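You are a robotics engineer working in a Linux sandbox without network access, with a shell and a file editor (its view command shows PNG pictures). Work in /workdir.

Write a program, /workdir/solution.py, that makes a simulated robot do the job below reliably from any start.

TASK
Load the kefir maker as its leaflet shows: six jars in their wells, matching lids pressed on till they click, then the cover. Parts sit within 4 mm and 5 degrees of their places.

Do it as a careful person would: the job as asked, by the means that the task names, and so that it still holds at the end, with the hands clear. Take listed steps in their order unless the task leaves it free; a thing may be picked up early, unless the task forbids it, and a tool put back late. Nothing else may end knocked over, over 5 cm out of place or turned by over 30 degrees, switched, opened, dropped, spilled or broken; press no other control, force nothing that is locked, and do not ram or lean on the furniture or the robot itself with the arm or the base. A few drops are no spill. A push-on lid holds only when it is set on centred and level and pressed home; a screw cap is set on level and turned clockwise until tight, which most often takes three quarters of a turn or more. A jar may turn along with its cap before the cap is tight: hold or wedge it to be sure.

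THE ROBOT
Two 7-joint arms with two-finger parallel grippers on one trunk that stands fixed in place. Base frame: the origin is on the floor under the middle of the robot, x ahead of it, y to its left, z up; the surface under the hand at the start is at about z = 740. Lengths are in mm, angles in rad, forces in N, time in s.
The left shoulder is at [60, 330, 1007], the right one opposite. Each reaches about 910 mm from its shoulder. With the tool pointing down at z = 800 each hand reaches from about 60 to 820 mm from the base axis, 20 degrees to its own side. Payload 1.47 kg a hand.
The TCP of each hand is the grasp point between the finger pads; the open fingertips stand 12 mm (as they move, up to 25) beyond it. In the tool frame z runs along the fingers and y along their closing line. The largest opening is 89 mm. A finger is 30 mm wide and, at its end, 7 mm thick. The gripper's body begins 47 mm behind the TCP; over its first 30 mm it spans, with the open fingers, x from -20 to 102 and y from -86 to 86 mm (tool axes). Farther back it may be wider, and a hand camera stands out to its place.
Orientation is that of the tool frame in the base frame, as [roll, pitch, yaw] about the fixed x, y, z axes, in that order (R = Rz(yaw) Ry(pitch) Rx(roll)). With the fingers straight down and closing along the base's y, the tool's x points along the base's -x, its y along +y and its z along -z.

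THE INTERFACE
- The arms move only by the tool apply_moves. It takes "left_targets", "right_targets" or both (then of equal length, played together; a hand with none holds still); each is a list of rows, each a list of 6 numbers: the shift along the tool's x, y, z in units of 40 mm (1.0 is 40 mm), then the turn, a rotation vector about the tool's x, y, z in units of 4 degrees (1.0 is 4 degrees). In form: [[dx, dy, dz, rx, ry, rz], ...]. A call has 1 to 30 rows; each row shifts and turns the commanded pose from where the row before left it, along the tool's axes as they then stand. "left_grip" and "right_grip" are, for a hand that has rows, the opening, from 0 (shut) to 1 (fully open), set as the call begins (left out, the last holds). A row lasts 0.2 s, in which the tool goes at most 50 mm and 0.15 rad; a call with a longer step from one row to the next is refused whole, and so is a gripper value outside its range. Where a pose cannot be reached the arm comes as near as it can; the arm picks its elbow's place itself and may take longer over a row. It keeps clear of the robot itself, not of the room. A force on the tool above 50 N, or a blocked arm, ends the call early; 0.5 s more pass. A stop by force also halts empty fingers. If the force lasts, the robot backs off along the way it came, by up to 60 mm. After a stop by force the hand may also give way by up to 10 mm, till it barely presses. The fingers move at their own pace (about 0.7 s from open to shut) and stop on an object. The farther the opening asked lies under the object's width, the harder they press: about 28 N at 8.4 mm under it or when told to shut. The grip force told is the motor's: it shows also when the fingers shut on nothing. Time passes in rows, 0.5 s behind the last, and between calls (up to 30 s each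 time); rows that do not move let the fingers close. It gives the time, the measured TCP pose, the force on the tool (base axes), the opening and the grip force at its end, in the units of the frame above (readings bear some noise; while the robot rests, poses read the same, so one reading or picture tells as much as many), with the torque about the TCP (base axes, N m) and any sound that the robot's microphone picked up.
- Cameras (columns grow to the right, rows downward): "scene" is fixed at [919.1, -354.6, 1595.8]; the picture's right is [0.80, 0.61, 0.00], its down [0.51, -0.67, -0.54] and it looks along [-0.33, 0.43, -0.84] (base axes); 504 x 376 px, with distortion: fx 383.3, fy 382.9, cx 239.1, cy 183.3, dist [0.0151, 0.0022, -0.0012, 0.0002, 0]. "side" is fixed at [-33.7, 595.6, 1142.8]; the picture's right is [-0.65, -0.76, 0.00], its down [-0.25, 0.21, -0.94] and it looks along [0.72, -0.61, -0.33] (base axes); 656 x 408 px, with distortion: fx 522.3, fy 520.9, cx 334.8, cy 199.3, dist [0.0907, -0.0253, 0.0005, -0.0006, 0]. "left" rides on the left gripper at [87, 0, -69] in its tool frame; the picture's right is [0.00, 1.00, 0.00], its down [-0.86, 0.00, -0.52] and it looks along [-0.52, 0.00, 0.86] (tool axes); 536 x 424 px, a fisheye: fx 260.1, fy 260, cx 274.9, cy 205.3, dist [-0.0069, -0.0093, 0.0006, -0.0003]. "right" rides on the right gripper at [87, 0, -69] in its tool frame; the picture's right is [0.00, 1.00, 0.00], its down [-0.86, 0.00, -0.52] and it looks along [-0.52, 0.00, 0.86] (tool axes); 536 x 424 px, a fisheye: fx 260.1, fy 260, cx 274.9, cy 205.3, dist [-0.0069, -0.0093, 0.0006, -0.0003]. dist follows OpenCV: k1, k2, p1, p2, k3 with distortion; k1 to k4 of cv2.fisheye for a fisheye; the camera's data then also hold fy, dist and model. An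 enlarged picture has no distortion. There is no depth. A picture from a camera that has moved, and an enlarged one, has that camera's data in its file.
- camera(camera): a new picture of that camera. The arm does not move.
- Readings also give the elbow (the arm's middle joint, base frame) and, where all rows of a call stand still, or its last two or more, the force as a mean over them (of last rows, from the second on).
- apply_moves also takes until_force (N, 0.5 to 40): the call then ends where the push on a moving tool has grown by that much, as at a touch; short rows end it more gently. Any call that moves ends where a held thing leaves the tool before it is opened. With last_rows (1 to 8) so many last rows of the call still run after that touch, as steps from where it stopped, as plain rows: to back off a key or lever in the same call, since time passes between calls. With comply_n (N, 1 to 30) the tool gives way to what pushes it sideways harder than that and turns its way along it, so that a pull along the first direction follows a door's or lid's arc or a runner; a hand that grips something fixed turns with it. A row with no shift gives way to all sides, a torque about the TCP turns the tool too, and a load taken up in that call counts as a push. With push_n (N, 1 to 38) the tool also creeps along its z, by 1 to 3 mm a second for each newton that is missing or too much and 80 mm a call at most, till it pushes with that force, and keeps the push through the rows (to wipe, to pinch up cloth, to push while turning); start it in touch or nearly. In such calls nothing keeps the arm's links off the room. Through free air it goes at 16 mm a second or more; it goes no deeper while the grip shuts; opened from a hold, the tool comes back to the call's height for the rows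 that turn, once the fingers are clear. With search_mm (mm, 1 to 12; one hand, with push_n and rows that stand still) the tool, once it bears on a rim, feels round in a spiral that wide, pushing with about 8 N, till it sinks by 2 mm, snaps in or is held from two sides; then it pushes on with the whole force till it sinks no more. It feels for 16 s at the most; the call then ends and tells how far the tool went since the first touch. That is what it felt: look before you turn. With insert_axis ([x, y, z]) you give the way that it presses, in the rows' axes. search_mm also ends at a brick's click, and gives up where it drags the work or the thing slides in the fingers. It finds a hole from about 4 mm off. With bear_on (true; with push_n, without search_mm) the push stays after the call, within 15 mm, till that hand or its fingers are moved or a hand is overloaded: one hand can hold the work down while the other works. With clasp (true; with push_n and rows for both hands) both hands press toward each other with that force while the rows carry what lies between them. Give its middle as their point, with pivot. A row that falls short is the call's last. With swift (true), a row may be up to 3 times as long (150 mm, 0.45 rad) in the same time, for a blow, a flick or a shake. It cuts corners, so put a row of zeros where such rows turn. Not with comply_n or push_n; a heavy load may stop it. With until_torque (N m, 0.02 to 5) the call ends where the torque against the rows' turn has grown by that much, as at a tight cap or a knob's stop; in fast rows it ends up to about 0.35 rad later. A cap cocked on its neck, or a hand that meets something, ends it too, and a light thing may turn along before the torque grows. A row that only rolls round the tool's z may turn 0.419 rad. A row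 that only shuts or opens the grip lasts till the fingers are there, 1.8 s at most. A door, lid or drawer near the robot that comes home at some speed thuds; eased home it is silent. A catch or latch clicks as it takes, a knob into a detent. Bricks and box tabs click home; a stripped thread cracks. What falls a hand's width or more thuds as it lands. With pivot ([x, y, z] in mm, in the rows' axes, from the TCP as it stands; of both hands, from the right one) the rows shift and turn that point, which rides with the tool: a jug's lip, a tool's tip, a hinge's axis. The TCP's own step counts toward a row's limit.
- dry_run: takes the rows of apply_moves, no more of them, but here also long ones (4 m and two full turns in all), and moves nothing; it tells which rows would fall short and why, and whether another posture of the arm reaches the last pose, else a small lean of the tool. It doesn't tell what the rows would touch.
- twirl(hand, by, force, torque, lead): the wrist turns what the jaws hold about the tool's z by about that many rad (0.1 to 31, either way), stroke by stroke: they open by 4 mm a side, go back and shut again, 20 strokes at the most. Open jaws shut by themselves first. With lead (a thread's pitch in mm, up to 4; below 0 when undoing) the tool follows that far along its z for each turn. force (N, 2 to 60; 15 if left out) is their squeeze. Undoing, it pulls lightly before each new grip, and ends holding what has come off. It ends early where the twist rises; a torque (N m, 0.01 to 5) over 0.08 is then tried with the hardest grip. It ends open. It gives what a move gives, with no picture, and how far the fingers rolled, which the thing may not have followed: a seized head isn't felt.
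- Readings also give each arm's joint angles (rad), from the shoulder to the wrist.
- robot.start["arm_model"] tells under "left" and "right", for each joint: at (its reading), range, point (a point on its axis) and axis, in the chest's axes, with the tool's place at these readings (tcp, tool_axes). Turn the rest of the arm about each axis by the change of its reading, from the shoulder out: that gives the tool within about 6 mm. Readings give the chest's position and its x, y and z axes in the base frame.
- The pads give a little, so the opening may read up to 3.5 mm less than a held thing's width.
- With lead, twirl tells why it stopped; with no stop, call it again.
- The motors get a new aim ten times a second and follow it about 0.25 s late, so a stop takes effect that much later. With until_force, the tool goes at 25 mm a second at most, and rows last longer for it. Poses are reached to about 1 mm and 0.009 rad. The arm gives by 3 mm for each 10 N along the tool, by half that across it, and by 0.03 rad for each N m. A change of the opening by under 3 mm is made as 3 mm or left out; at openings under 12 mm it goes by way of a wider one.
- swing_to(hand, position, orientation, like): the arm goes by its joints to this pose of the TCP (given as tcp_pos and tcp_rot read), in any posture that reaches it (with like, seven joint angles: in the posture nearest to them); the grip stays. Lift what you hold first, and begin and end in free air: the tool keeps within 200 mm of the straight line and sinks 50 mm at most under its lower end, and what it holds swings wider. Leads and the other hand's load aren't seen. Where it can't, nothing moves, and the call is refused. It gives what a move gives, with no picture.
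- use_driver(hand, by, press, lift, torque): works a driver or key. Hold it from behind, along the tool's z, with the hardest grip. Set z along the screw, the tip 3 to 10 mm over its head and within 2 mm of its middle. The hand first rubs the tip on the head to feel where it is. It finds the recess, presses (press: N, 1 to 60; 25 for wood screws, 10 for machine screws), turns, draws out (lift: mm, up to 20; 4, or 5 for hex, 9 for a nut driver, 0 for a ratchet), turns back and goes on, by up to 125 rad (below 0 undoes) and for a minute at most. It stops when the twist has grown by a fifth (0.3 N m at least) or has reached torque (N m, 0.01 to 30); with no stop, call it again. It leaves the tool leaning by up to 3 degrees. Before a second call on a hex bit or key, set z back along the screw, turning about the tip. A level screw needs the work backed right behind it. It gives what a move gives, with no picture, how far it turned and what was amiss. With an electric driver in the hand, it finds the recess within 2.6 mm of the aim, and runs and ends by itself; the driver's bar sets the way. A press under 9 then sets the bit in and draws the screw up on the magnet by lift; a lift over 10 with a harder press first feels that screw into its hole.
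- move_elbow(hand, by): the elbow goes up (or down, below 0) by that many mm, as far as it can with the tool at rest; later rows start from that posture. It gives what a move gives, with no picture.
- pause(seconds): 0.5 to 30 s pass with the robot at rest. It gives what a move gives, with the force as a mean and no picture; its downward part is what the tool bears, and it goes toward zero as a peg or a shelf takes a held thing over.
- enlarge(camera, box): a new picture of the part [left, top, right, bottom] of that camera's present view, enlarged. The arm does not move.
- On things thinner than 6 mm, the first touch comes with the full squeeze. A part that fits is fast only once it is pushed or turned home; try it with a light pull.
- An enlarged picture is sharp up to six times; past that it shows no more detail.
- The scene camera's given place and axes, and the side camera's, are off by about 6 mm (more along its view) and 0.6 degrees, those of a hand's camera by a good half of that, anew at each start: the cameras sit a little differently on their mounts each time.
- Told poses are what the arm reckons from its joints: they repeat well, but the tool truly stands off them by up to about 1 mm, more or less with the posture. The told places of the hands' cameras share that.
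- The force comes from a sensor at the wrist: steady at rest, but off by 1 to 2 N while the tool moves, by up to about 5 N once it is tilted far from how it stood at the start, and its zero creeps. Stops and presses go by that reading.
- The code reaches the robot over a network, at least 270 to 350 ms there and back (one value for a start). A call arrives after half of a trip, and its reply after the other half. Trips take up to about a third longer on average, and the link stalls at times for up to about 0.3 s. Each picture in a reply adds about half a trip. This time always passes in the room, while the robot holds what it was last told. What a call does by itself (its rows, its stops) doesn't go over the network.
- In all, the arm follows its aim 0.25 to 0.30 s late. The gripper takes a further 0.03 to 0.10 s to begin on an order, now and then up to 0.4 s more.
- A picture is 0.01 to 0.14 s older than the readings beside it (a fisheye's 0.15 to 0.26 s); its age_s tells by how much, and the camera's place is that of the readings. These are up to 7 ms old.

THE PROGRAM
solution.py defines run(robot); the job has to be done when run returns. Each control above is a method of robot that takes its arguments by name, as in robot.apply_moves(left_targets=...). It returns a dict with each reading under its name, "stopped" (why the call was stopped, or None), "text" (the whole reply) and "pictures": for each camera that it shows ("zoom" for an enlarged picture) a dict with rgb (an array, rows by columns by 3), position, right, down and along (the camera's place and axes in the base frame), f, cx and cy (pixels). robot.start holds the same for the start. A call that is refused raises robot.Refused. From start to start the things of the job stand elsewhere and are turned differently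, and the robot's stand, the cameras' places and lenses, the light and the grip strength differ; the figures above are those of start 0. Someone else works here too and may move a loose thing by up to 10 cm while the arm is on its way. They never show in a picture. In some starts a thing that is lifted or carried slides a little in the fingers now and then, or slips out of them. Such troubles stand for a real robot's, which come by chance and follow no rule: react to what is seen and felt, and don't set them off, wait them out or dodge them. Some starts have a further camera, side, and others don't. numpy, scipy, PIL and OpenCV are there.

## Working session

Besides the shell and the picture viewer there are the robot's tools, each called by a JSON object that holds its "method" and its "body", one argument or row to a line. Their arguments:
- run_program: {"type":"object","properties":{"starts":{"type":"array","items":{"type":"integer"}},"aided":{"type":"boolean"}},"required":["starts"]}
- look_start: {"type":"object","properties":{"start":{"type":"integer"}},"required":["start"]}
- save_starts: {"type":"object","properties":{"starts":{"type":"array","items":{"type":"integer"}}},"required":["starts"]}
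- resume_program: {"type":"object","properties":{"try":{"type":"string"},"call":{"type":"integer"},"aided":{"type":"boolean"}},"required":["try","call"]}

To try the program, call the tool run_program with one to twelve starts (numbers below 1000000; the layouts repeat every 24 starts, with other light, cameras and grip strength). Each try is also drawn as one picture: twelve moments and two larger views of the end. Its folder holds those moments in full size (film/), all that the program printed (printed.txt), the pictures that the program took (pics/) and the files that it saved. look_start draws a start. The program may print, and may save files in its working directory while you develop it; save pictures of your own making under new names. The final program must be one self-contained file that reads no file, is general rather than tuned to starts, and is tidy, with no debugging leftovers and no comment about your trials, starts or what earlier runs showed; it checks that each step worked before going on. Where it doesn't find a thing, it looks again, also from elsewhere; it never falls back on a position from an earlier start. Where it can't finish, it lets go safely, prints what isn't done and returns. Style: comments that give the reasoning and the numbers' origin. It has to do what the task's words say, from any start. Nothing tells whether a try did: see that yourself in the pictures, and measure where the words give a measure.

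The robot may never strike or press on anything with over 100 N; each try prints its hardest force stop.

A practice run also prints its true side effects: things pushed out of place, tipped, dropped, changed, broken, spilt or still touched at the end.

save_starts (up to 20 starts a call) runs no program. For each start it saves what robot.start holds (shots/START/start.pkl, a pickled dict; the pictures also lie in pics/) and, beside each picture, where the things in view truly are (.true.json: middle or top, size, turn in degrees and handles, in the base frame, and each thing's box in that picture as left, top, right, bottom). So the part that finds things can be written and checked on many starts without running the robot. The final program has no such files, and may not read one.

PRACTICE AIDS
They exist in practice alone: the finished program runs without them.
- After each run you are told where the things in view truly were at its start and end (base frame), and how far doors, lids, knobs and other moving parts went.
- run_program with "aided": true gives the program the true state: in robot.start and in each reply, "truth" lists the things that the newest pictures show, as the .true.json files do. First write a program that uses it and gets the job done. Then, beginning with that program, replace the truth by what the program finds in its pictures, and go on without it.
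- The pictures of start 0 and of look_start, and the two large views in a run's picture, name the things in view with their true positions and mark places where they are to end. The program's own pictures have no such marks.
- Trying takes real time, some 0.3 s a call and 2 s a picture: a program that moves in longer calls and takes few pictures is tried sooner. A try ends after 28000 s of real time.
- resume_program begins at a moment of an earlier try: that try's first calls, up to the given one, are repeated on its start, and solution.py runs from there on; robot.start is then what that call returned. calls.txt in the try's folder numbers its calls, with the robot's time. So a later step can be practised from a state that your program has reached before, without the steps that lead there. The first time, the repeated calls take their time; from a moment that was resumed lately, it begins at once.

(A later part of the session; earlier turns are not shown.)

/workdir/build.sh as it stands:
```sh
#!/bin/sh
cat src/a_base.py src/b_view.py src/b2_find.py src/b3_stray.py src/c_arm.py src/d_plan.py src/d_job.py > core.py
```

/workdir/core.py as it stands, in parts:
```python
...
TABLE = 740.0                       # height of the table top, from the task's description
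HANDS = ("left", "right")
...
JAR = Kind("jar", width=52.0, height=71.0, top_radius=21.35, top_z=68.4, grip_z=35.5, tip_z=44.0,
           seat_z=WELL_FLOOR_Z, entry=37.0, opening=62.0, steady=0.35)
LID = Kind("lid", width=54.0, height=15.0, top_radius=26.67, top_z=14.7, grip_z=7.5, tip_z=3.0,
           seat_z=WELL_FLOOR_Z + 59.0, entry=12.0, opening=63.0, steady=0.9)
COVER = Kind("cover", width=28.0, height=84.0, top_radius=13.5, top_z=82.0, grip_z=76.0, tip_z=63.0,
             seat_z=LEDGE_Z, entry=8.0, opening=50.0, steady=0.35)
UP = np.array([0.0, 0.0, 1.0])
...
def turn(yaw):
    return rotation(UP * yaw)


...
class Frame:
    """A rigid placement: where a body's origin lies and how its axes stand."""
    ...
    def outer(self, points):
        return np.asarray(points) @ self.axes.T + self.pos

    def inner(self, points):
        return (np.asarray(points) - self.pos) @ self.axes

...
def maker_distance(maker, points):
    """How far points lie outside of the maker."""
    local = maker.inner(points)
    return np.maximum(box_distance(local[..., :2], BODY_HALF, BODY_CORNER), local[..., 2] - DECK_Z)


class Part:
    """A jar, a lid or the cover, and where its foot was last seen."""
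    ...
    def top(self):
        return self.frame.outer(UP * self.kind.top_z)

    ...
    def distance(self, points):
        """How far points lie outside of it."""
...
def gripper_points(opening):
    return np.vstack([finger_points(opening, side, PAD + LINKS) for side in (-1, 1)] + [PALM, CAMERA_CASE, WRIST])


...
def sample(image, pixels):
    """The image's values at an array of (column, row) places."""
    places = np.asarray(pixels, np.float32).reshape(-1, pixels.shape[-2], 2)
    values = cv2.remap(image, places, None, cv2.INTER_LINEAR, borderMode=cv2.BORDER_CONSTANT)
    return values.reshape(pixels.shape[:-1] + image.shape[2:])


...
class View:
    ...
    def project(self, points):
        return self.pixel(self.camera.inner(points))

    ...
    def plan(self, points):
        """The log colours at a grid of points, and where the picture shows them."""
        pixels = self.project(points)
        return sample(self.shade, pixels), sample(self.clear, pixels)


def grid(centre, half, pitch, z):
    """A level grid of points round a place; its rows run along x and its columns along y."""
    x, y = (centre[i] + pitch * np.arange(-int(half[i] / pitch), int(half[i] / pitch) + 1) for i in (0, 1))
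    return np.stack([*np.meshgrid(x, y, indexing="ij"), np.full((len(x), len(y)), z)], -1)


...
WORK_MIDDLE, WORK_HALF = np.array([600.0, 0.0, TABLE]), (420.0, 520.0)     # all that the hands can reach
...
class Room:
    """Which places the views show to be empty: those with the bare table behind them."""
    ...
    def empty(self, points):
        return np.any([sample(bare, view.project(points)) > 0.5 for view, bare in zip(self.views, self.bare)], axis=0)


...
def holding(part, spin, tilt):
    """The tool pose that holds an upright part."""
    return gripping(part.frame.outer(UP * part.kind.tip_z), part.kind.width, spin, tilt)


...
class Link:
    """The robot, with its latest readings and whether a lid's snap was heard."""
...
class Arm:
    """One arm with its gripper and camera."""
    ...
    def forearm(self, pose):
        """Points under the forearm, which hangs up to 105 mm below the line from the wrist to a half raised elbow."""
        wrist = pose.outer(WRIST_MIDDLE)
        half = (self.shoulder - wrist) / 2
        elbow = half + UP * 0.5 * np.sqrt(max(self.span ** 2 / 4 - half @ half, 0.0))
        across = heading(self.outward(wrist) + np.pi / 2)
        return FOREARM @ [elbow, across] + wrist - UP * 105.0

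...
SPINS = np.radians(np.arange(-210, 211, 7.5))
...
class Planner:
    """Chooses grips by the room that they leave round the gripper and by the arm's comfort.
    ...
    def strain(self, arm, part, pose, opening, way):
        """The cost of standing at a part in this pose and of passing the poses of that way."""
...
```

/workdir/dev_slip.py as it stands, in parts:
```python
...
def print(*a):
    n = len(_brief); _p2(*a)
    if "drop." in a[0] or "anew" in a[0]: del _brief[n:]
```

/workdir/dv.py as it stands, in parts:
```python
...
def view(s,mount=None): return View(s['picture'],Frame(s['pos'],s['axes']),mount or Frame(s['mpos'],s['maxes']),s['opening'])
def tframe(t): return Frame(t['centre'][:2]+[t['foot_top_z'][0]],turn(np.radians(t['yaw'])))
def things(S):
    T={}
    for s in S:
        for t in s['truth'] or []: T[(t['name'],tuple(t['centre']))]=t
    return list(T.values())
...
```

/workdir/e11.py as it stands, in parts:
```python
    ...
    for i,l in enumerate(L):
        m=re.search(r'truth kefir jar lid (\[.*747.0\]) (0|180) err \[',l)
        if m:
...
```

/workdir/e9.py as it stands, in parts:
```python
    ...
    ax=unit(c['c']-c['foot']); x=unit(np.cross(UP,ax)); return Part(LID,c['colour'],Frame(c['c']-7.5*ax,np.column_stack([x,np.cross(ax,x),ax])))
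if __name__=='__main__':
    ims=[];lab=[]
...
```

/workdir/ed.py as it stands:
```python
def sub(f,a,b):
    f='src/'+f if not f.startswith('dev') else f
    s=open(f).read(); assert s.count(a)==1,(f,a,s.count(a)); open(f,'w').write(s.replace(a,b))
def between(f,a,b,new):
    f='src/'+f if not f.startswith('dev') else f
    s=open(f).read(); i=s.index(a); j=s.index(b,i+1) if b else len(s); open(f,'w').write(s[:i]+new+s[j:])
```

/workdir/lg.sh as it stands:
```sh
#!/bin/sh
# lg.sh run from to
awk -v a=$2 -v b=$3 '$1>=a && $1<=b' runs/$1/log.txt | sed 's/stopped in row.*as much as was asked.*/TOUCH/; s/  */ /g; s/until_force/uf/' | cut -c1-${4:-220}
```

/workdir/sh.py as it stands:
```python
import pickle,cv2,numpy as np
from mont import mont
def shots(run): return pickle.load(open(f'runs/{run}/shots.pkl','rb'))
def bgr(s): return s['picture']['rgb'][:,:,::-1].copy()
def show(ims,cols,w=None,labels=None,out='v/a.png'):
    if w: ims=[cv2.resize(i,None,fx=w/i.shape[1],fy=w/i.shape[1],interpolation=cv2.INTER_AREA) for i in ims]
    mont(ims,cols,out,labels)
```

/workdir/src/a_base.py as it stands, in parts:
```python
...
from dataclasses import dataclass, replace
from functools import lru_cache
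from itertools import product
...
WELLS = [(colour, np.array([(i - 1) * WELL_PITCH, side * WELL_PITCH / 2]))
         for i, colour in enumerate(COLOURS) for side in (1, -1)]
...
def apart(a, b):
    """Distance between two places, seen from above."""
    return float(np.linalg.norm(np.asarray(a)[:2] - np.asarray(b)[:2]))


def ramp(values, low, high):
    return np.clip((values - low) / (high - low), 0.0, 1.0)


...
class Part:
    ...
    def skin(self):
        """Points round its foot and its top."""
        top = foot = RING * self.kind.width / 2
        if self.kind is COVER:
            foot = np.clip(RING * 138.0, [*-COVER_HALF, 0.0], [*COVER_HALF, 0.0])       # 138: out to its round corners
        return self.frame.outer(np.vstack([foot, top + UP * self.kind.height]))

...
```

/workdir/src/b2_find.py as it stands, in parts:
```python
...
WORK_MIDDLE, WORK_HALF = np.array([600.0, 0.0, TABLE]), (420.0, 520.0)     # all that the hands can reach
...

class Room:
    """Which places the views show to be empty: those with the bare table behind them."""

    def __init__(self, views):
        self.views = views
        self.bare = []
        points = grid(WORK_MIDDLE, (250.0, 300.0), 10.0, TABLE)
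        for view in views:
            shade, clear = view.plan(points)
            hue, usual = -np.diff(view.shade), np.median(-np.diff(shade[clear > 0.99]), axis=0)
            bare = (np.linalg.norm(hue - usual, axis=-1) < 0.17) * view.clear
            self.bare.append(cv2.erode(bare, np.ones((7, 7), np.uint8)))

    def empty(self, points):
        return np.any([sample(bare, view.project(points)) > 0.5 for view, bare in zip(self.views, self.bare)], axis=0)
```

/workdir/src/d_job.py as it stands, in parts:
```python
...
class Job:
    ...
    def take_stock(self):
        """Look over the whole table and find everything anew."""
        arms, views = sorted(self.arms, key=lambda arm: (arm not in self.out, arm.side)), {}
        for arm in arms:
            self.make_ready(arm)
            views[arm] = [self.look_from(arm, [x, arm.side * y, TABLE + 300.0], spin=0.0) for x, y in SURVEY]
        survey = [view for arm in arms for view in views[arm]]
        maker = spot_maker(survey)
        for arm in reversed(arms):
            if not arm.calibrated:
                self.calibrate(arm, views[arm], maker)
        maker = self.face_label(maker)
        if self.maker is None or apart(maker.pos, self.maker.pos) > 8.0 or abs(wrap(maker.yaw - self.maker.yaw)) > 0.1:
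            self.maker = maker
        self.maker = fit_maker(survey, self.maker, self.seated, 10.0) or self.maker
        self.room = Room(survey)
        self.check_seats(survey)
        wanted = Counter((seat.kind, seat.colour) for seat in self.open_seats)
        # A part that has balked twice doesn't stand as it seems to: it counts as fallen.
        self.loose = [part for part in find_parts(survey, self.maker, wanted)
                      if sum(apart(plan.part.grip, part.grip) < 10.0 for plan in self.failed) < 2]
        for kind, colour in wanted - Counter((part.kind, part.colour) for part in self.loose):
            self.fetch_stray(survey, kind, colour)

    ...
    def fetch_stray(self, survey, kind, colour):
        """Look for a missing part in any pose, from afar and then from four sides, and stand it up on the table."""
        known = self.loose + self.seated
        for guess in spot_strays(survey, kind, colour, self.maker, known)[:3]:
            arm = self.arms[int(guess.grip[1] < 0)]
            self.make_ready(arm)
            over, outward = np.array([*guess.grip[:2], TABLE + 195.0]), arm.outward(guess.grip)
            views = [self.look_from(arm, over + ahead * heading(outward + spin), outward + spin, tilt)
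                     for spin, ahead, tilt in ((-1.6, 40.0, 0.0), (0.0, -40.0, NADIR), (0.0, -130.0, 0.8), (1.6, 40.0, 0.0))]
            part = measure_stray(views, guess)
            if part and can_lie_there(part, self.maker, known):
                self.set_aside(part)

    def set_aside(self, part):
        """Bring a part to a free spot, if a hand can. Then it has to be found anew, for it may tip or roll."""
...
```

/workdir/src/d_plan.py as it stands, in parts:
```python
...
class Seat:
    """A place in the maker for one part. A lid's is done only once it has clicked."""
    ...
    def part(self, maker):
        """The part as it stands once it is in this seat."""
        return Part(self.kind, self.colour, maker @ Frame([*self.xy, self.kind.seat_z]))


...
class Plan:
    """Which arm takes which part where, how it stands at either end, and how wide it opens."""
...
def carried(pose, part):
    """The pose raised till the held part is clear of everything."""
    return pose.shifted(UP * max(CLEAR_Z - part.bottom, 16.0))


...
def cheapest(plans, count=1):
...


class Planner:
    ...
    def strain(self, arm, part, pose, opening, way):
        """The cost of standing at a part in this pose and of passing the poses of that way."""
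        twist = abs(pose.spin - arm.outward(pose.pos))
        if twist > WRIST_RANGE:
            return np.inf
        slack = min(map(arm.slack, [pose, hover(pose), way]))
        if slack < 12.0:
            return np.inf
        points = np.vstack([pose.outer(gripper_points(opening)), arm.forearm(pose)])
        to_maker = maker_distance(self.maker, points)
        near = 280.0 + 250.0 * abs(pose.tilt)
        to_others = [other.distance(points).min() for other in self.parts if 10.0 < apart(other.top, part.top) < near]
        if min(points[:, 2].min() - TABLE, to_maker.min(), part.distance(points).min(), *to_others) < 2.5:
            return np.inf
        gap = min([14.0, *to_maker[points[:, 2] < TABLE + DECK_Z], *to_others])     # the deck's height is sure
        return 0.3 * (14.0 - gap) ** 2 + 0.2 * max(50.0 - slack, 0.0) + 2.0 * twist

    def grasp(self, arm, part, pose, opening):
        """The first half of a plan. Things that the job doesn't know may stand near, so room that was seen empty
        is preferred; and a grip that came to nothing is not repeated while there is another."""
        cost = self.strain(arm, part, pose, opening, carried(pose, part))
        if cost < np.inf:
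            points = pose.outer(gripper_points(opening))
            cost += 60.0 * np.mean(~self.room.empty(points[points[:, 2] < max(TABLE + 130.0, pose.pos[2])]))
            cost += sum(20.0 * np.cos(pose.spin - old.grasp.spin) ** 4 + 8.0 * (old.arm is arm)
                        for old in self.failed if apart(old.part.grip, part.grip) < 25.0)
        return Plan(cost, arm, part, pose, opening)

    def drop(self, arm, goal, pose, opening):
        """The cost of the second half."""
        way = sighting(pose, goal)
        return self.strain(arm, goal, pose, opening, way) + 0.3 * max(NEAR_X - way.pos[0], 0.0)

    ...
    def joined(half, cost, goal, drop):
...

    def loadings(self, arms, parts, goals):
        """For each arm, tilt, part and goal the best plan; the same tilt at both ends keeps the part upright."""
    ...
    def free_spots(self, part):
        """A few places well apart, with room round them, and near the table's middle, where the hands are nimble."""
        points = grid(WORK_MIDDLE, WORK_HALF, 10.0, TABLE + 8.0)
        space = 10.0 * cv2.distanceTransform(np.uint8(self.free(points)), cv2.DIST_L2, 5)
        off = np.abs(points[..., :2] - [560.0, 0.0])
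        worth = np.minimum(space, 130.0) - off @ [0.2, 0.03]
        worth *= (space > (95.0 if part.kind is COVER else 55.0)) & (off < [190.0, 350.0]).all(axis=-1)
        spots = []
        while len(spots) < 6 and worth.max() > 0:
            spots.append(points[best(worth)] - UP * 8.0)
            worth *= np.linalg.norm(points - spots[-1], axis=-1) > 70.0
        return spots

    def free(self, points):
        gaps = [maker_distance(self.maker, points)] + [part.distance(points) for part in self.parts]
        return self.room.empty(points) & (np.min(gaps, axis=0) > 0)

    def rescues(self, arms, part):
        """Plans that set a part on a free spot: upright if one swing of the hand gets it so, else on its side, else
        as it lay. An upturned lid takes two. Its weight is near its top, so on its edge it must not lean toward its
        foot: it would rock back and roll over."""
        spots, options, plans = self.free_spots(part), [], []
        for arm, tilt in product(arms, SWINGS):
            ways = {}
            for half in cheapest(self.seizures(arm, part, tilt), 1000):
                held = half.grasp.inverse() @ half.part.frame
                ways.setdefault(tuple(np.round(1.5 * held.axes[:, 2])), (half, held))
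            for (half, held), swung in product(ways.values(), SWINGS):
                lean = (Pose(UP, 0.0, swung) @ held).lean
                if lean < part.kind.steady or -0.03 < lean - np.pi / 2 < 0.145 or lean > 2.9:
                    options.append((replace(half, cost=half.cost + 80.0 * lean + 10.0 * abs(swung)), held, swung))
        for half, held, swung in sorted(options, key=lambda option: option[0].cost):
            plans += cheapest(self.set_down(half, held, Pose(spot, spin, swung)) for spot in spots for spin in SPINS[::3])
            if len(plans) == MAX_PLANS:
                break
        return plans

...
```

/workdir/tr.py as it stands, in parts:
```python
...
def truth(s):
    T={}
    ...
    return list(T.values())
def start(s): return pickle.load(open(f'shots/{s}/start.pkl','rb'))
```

```bash
cd /workdir && sh lg.sh 025_start36 1797 1925 260 | grep -v "shot\|fit_maker\|spot_maker\|measure \[cover" | head -30
```

```text
1797.6 measure_stray [white jar[ 538. -405.4 758.7] lean 41.8] => white jar[ 537.6 -364.4 815.2] lean 165.6
1797.6 truth plain kefir jar [537.0, -368.0, 775.0] 180 err [-0.2 -5.2 5.8]
1808.0 choose => plan 349 right white jar[ 537.6 -364.4 815.2] lean 165.6 P[ 533.2 -386.7 790.6]/75/70 -> white jar[ 713.7 -309.4 773.1] lean 95.9 P[ 684.3 -318.9 786. ]/15/0
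1815.0 r {'uf': 6.0} [ 533.5 -386.9 867. ] F [0.9, 0.2, 1.1] op 68.0 0.1 TOUCH
1815.0 ** Looking again, for the fingers met something on their way to the white jar.
1852.6 find_parts [F[591. -59.1 739.7]/-88.5] => [yellow jar[ 474. -330. 740.], white lid[654. 188. 740.], white lid[748. -70. 740.], pink lid[434. 110. 740.], pink lid[572. 156. 740.], yellow jar[ 596. -238. 740.], cover[787.6 154.3 740. ], white jar[ 536. -3
1852.6 spot_strays [F[591. -59.1 739.7]/-88.5] => [white jar[ 545.1 -415.2 768.9] lean 54.9, white jar[ 908.3 -431.4 764.9] lean 98.2]
1888.2 measure_stray [white jar[ 545.1 -415.2 768.9] lean 54.9] => white jar[ 540.1 -366. 815.5] lean 162.9
1888.2 truth plain kefir jar [537.0, -368.0, 775.0] 180 err [-6.3 -2.7 6.6]
1900.9 choose => plan 340 right white jar[ 540.1 -366. 815.5] lean 162.9 P[ 536. -370.7 796.5]/0/-40 -> white jar[ 709.3 -297.6 772.4] lean 95.3 P[ 727.6 -289.5 771.7]/38/60
1907.3 r {'uf': 6.0} [ 537.3 -370.5 844.4] F [-0.3, -0.7, -0.1] op 67.5 0.2 TOUCH
1907.3 ** Looking again, for the fingers met something on their way to the white jar.
```

```bash
cd /workdir && cat > /tmp/v.py <<'EOF'
from dv import *
S=shots('025_start36')
i=[k for k,s in enumerate(S) if 1730<s['time']<1925]
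print([(k,S[k]['tag'],round(S[k]['time'])) for k in i])
show([bgr(S[k]) for k in i[-8:-2]],3,w=500,labels=[str(k) for k in i[-8:-2]])
EOF
python3 /tmp/v.py
```

```text
[(197, 'take_stock', 1735), (198, 'take_stock', 1739), (199, 'take_stock', 1742), (200, 'take_stock', 1754), (201, 'take_stock', 1758), (202, 'take_stock', 1761), (203, 'fetch_stray', 1785), (204, 'fetch_stray', 1790), (205, 'fetch_stray', 1793), (206, 'fetch_stray', 1798), (207, 'take_stock', 1826), (208, 'take_stock', 1830), (209, 'take_stock', 1833), (210, 'take_stock', 1846), (211, 'take_stock', 1849), (212, 'take_stock', 1853), (213, 'fetch_stray', 1876), (214, 'fetch_stray', 1880), (215, 'fetch_stray', 1883), (216, 'fetch_stray', 1888), (217, 'take_stock', 1917), (218, 'take_stock', 1921), (219, 'take_stock', 1924)]
```

View /workdir/v/a.png

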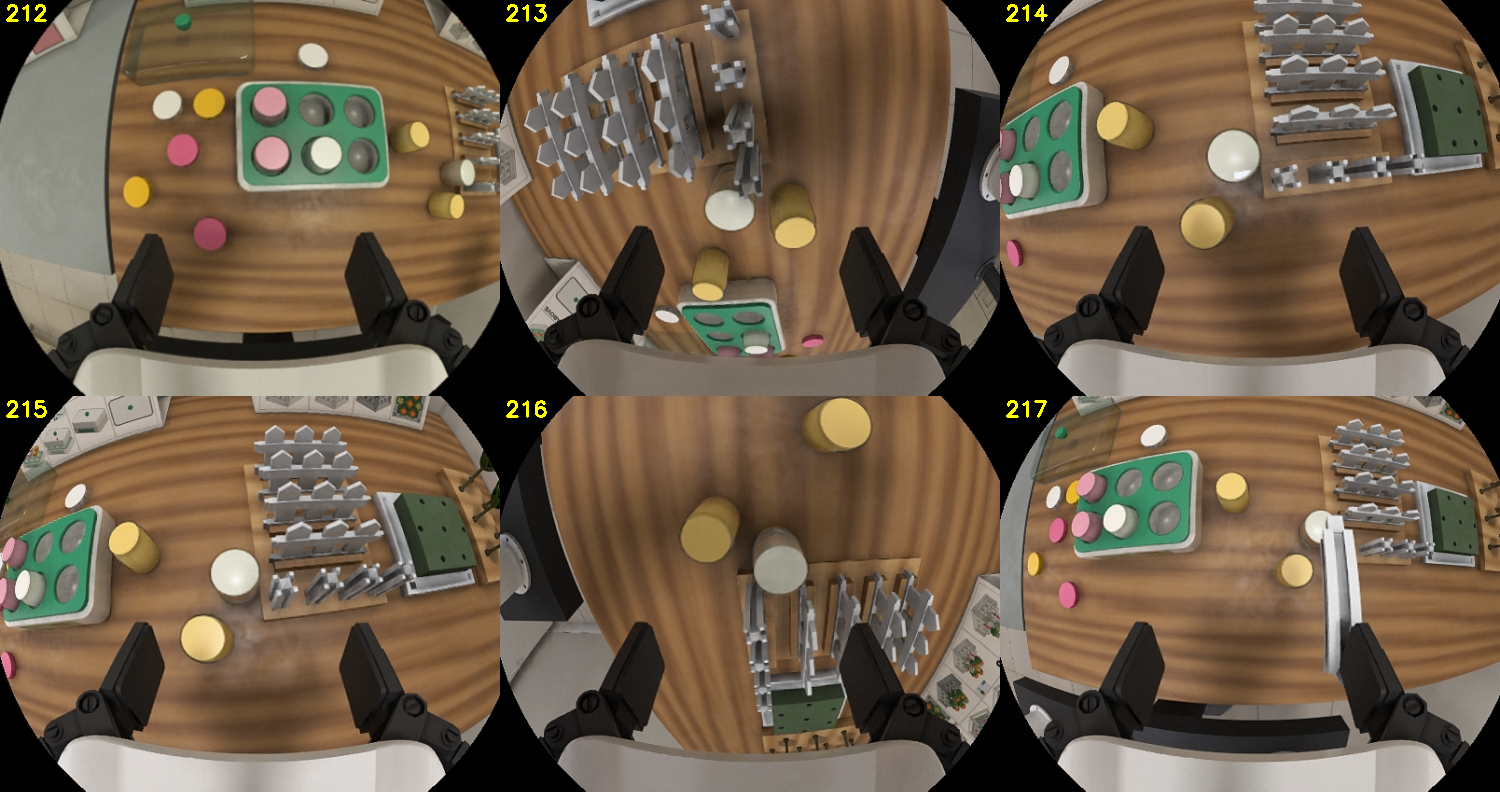

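```bash
cd /workdir && cat > e12.py <<'EOF'
from dv import *
from tr import start,truth
import glob,sys
class R: pass
print([ (t['name'],t['centre'],t['size'],t['yaw']) for t in truth(4) if 'kefir j' not in t['name']])
EOF
python3 e12.py; cat tr.py; ls runs | tr '\n' ' '
```

```text
[('kefir maker', [496.0, -2.0, 767.0], [244.0, 172.0, 55.0], 179.0), ('kefir maker cover', [841.0, 208.0, 782.0], [237.0, 165.0, 84.0], -91.0), ('corner post', [560.0, -362.0, 797.0], [18.0, 18.0, 103.0], -90.0), ('corner post', [560.0, -404.0, 797.0], [18.0, 18.0, 103.0], -90.0)]
import json,glob,pickle
def truth(s):
    T={}
    for f in sorted(glob.glob(f'shots/{s}/pics/*.true.json')):
        for t in json.load(open(f))['things']:
            T[(t['name'],tuple(t['centre']))]=t
    return list(T.values())
def start(s): return pickle.load(open(f'shots/{s}/start.pkl','rb'))
003_start1 004_start0 005_start0 006_start0 007_start0 008_start0 009_start0 010_start0 011_start1 011_start4 011_start7 012_start24 012_start25 012_start26 012_start27 012_start28 012_start29 012_start30 012_start31 012_start32 012_start33 012_start34 012_start35 013_start36 013_start37 014_start38 014_start39 014_start40 014_start41 014_start42 014_start43 015_start26 015_start29 015_start33 016_start25 016_start28 016_start31 017_start27 017_start30 017_start32 017_start34 018_start30 019_start44 019_start45 019_start46 019_start47 019_start48 019_start49 019_start50 019_start51 019_start52 019_start53 019_start54 019_start55 020_start51 021_start51 022_start24 022_start25 022_start26 023_start25 023_start26 023_start27 023_start28 024_start25 024_start27 024_start29 024_start30 024_start31 024_start32 025_start25 025_start29 025_start33 025_start34 025_start35 025_start36 025_start37 025_start38 
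```

```bash
cd /workdir && cat > e12.py <<'EOF'
from dv import *
from tr import start
import glob,sys
class R: pass
r=R(); r.start=start(0); link=Link(r); arms=[Arm(link,n) for n in HANDS]
def scene(run):
    S=shots(run); sv=[s for s in S if s['tag']=='take_stock'][:6]
    mounts={h:[s for s in S if s['hand']==h][-1] for h in HANDS}
    V=[view(s,Frame(mounts[s['hand']]['mpos'],mounts[s['hand']]['maxes'])) for s in sv]
    T=things(sv); F=[t for t in things(S[:40]) if 'kefir' not in t['name'] or 'leaflet' in t['name']]
    mk=[t for t in T if t['name']=='kefir maker'][0]; maker=tframe(mk); parts=[]
    for t in T:
        K=JAR if t['name'].endswith('kefir jar') else LID if t['name']=='kefir jar lid' else COVER if t['name']=='kefir maker cover' else None
        if K: parts.append(Part(K,'x',tframe(t)))
    return V,maker,parts,F
def clear(F,p):
    o=[]
    for t in F:
        l=np.abs(Frame(t['centre'],turn(np.radians(t['yaw']))).inner(p))-np.array(t['size'])/2
        o.append(np.linalg.norm(np.maximum(l,0),axis=1)+np.minimum(l.max(1),0))
    return np.min(o,axis=0)
RUNS=[d[5:] for d in sorted(glob.glob('runs/02[45]*'))]
if __name__=='__main__':
    rows=[]
    for run in RUNS:
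        V,maker,parts,F=scene(run); room=Room(V); P=Planner(maker,parts,room,[])
        if run==RUNS[0]: print([(t['name'],t['centre'],t['size']) for t in F])
        for p in parts:
            arm=arms[int(p.top[1]<0)]
            for tilt in (0,.35,.66,.87,1.05,-.5):
                for spin in SPINS[::2]:
                    pose=holding(p,spin,tilt)
                    if P.strain(arm,p,pose,p.kind.opening,pose)==np.inf: continue
                    pts=np.vstack([pose.outer(gripper_points(p.kind.opening)),arm.forearm(pose)])
                    low=pts[:,2]<TABLE+130; un=~room.empty(pts)&low
                    flat=pts*[1,1,0]+UP*(TABLE+8)
                    gap=np.min([maker_distance(maker,flat)]+[q.distance(flat) for q in parts],axis=0)
                    c=clear(F,pts); n=220
                    rows.append([tilt,c[:n].min(),c[n:].min(),un[:n].sum(),un[n:].sum(),(un&(gap>12))[:n].sum(),(un&(gap>12))[n:].sum(),60*un.sum()/low.sum(),*p.top[:2],RUNS.index(run),np.degrees(spin)])
    R_=np.array(rows); np.save('/tmp/rows.npy',R_); print(len(R_),len(gripper_points(62.)))
    for name,ci,cols in (('fingers',1,(3,5)),('body',2,(4,6))):
        for lo,hi in ((-99,0),(0,10),(10,25),(25,60),(60,999)):
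            m=(R_[:,ci]>=lo)&(R_[:,ci]<hi)
            if m.any(): print(name,lo,hi,m.sum(),*[np.percentile(R_[m,c],[0,10,50,90,99,100]).round() for c in cols],'old',np.percentile(R_[m,7],[10,50,90]).round(1))
EOF
python3 e12.py
```

```text
[('corner post', [510.0, -362.0, 797.0], [18.0, 18.0, 103.0]), ('corner post', [510.0, -404.0, 797.0], [18.0, 18.0, 103.0]), ('corner post', [510.0, -446.0, 797.0], [18.0, 18.0, 103.0]), ('corner post', [510.0, -488.0, 797.0], [18.0, 18.0, 103.0]), ('kefir maker leaflet', [968.0, 32.0, 883.0], [420.0, 145.0, 287.0]), ('fence panel', [715.0, -425.0, 793.0], [133.0, 8.0, 98.0]), ('fence panel', [665.0, -425.0, 793.0], [133.0, 8.0, 98.0]), ('fence panel', [615.0, -425.0, 793.0], [133.0, 8.0, 98.0])]
12058 313
fingers -99 0 58 [  3.  11.  33. 109. 121. 121.] [ 0.  5. 22. 72. 84. 85.] old [ 2.7  9.7 28.2]
fingers 0 10 101 [  0.   5.  23.  91. 129. 137.] [ 0.  0.  9. 56. 82. 89.] old [ 1.7  7.  25.1]
fingers 10 25 258 [  0.   1.  16.  65. 124. 148.] [ 0.  0.  5. 40. 76. 91.] old [ 0.7  5.3 17.6]
fingers 25 60 1471 [  0.   1.  10.  35.  99. 145.] [ 0.  0.  0. 14. 56. 86.] old [ 0.5  3.5 10. ]
fingers 60 999 10170 [  0.   1.  21.  55. 150. 190.] [  0.   0.   0.  21.  88. 147.] old [ 0.5  5.5 17.3]
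body -99 0 153 [ 1.  2.  9. 16. 20. 21.] [ 0.  1.  8. 16. 20. 21.] old [ 1.7  5.5 13.8]
body 0 10 306 [ 0.  0.  5. 12. 19. 23.] [ 0.  0.  4. 12. 19. 23.] old [ 0.7  4.5 13.3]
body 10 25 389 [ 0.  0.  2.  8. 15. 21.] [ 0.  0.  2.  7. 15. 21.] old [ 0.5  3.8 15.4]
body 25 60 1577 [ 0.  0.  0.  5. 11. 24.] [ 0.  0.  0.  3.  8. 21.] old [ 0.   2.7 11. ]
body 60 999 9633 [ 0.  0.  2. 24. 57. 72.] [ 0.  0.  0. 19. 51. 66.] old [ 0.6  5.6 17.6]
```

```bash
cd /workdir && cat > e13.py <<'EOF'
from e12 import *
ims=[];lab=[]
for run in RUNS[:1]+RUNS[3:4]+RUNS[9:10]:
    V,maker,parts,F=scene(run); room=Room(V)
    for z in (10,50,90,120):
        g=grid(WORK_MIDDLE,(450,560),3.0,TABLE+z); e=room.empty(g)
        im=np.dstack([np.uint8(e*150+50)]*3); fl=g.reshape(-1,3)*[1,1,0]+UP*(TABLE+8)
        gap=np.min([maker_distance(maker,fl)]+[q.distance(fl) for q in parts],axis=0).reshape(e.shape)
        im[gap<0,1]+=50; im[clear(F,g.reshape(-1,3)).reshape(e.shape)<0]=(0,0,255)
        ims.append(np.ascontiguousarray(im[::-1,::-1])); lab.append('%s z%d'%(run[4:],z))
show(ims,4,labels=lab)
EOF
python3 e13.py
```

```text
(no output)
```

View /workdir/v/a.png

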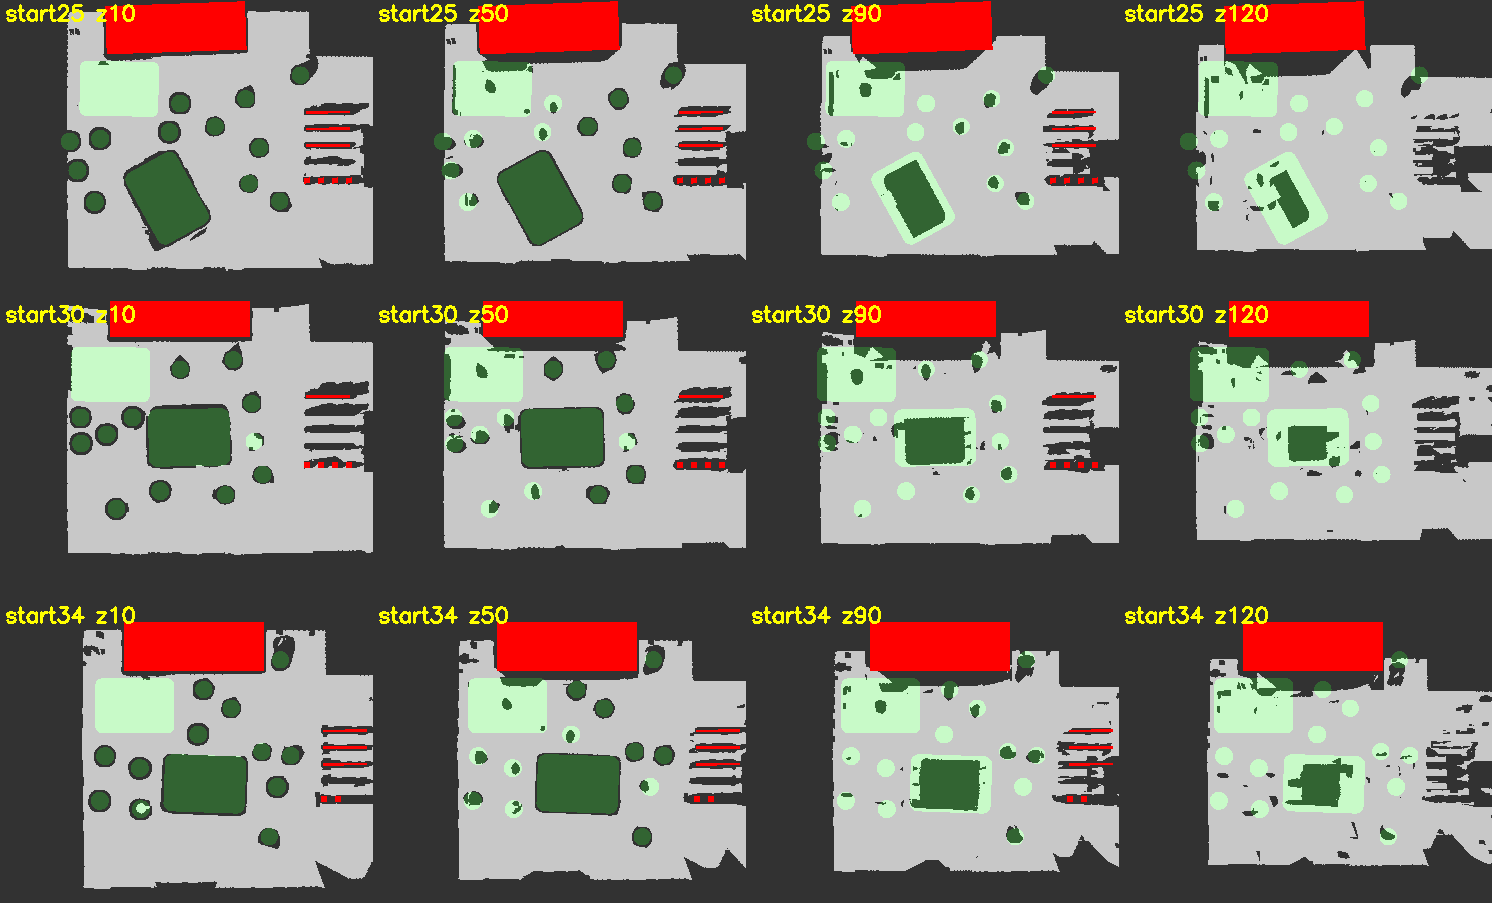

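```bash
cd /workdir && cp -r src src_v3 && cat > /tmp/p1.py <<'EOF'
from ed import *
between('b2_find.py','class Room:',None,'''class Room:
    """The things that the job doesn't know, as columns on the table: wherever no view shows the bare table behind.

    What lies beyond the table's edge counts as such a thing, too.
    """
    PITCH, STOREY, STOREYS = 4.0, 20.0, 7       # a hand works no lower than this beside anything but its own parts

    def __init__(self, views):
        heights = TABLE + self.STOREY * (np.arange(self.STOREYS) + 0.5)
        self.points = np.array([grid(WORK_MIDDLE, WORK_HALF, self.PITCH, z) for z in heights])
        filled = np.ones(self.points.shape[:-1], bool)
        for view in views:
            shade, clear = view.plan(grid(WORK_MIDDLE, (250.0, 300.0), 10.0, TABLE))
            hue, usual = -np.diff(view.shade), np.median(-np.diff(shade[clear > 0.99]), axis=0)
            bare = (np.linalg.norm(hue - usual, axis=-1) < 0.17) * view.clear       # the table's grain keeps within it
            filled &= sample(cv2.erode(bare, np.ones((7, 7), np.uint8)), view.project(self.points)) < 0.5
        self.filled = np.logical_and.accumulate(filled)
        self.gaps = None

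    def leave_out(self, distances):
        """Take known things out, given how far points lie from each, with the rim that no view sees behind."""
        taken = self.filled[0].copy()
        for distance in distances:
            self.filled[:, taken] &= distance(self.points[:, taken]).min(axis=0) > 14.0
        self.gaps = self.PITCH * np.array([cv2.distanceTransform(np.uint8(~storey), cv2.DIST_L2, 5)
                                           for storey in self.filled])

    def gap(self, points):
        """How far points lie beside the nearest column that reaches up to them."""
        cells = np.round((points - self.points[0, 0, 0]) / [self.PITCH, self.PITCH, self.STOREY]).astype(int)
        row, column, storey = np.moveaxis(np.clip(cells, 0, np.roll(self.gaps.shape, -1) - 1), -1, 0)
        return np.where(cells[..., 2] < self.STOREYS, self.gaps[storey, row, column], np.inf)
''')
sub('d_plan.py','''        return 0.3 * (14.0 - gap) ** 2 + 0.2 * max(50.0 - slack, 0.0) + 2.0 * twist
''','''        unsure = ramp(-self.room.gap(points), -20.0, 0.0) ** 2      # it may be mere shadow, so it rules nothing out
        return (0.3 * (14.0 - gap) ** 2 + 60.0 * unsure.max() + 2.0 * unsure.sum()
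                + 0.2 * max(50.0 - slack, 0.0) + 2.0 * twist)
''')
between('d_plan.py','    def grasp(self','    def drop(self','''    def grasp(self, arm, part, pose, opening):
        """The first half of a plan. A grip that came to nothing is not repeated while there is another."""
        cost = self.strain(arm, part, pose, opening, carried(pose, part))
        cost += sum(20.0 * np.cos(pose.spin - old.grasp.spin) ** 4 + 8.0 * (old.arm is arm)
                    for old in self.failed if apart(old.part.grip, part.grip) < 25.0)
        return Plan(cost, arm, part, pose, opening)

''')
sub('d_plan.py','''        space = 10.0 * cv2.distanceTransform(np.uint8(self.free(points)), cv2.DIST_L2, 5)
        off = np.abs(points[..., :2] - [560.0, 0.0])
''','''        space, off = self.space(points), np.abs(points[..., :2] - [560.0, 0.0])
''')
between('d_plan.py','    def free(self','    def rescues','''    def space(self, points):
        """How far points lie from anything."""
        gaps = [self.room.gap(points), maker_distance(self.maker, points)]
        return np.min(gaps + [part.distance(points) for part in self.parts], axis=0)

''')
between('d_plan.py','        if cost < np.inf:\n            round_it',None,'''        if cost < np.inf and self.space(goal.skin() * [1, 1, 0] + UP * (TABLE + 8.0)).min() < 12.0:
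            cost = np.inf
        return self.joined(half, cost, goal, drop)
''')
sub('d_job.py','''        self.room = Room(survey)
''','')
sub('d_job.py','''        for kind, colour in wanted - Counter''','''        self.room = Room(survey)
        self.room.leave_out([partial(maker_distance, self.maker), *(part.distance for part in self.loose)])
        for kind, colour in wanted - Counter''')
sub('d_job.py','''                self.set_aside(part)

''','''                self.room.leave_out([part.distance])
                self.set_aside(part)

''')
sub('a_base.py','import lru_cache','import lru_cache, partial')
EOF
python3 /tmp/p1.py && sh build.sh && cat > e14.py <<'EOF'
from e12 import *
import pickle
def job(run):
    V,maker,parts,F=scene(run); t0=time.time(); room=Room(V); room.leave_out([partial(maker_distance,maker)]+[p.distance for p in parts]); t1=time.time()
    seats=[Seat(k,c,xy) for k in (JAR,LID) for c,xy in WELLS]; out=[]
    class Fake:
        def gap(self,p): return np.full(len(p),np.inf)
    for K in (JAR,LID,COVER):
        loose=[p for p in parts if [JAR,LID,COVER].index(p.kind)>=[JAR,LID,COVER].index(K)]
        seated=[x.part(maker) for x in seats if x.kind is JAR or K is COVER]
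        goals=([x.part(maker) for x in seats if x.kind is K] or [Seat(COVER,'g',np.zeros(2)).part(maker)])[2:3] or [Seat(COVER,'g',np.zeros(2)).part(maker)]
        for p in loose:
            if p.kind is K:
                o=[]
                for rm in (Fake(),room):
                    pl=cheapest(Planner(maker,loose+seated,rm,[]).loadings(arms,[p],goals))[0]
                    pts=pl.grasp.outer(gripper_points(pl.opening))
                    o.append((pl.cost,np.degrees(pl.grasp.tilt),clear(F,pts).min(),np.degrees(pl.grasp.spin)))
                if abs(o[0][0]-o[1][0])>2 or o[1][2]<20: out.append('%s(%d,%d) c%d t%d s%d gap%d -> c%d t%d s%d gap%d'%(K.name,*p.top[:2],o[0][0],o[0][1],o[0][3],o[0][2],o[1][0],o[1][1],o[1][3],o[1][2]))
    return '%s %.1fs '%(run,t1-t0)+' | '.join(out)
if __name__=='__main__':
    from multiprocessing import Pool
    with Pool(4) as P:
        for s in P.imap(job,RUNS): print(s,flush=True)
EOF
nproc; time python3 e14.py
```

```text
2
024_start25 0.9s jar(826,-342) c40 t20 s0 gap54 -> c46 t29 s-22 gap37 | lid(540,327) c6 t0 s-14 gap240 -> c58 t46 s90 gap271 | lid(627,350) c6 t0 s-14 gap165 -> c149 t46 s75 gap202 | lid(445,275) c6 t0 s-14 gap330 -> c8 t0 s-45 gap350
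024_start27 0.9s jar(741,-281) c12 t0 s45 gap16 -> c12 t0 s45 gap16
024_start29 1.0s jar(829,-155) c49 t29 s14 gap8 -> c49 t29 s7 gap9 | lid(450,197) c7 t0 s37 gap361 -> c13 t0 s-59 gap372 | lid(559,197) c13 t10 s37 gap275 -> c27 t29 s37 gap291 | lid(639,194) c17 t10 s-37 gap175 -> c26 t29 s37 gap215multiprocessing.pool.RemoteTraceback: 
"""
Traceback (most recent call last):
  File "/workdir/e14.py", line 16, in job
    pl=cheapest(Planner(maker,loose+seated,rm,[]).loadings(arms,[p],goals))[0]
       ~~~~~~~~~~~~~~~~~~~~~~~~~~~~~~~~~~~~~~~~~~~~~~~~~~~~~~~~~~~~~~~~~~~~^^^
IndexError: list index out of range
"""

The above exception was the direct cause of the following exception:

Traceback (most recent call last):
  File "/workdir/e14.py", line 24, in <module>
    for s in P.imap(job,RUNS): print(s,flush=True)
             ~~~~~~^^^^^^^^^^
IndexError: list index out of range

real	0m26.069s
user	0m49.802s
sys	0m1.444s
```

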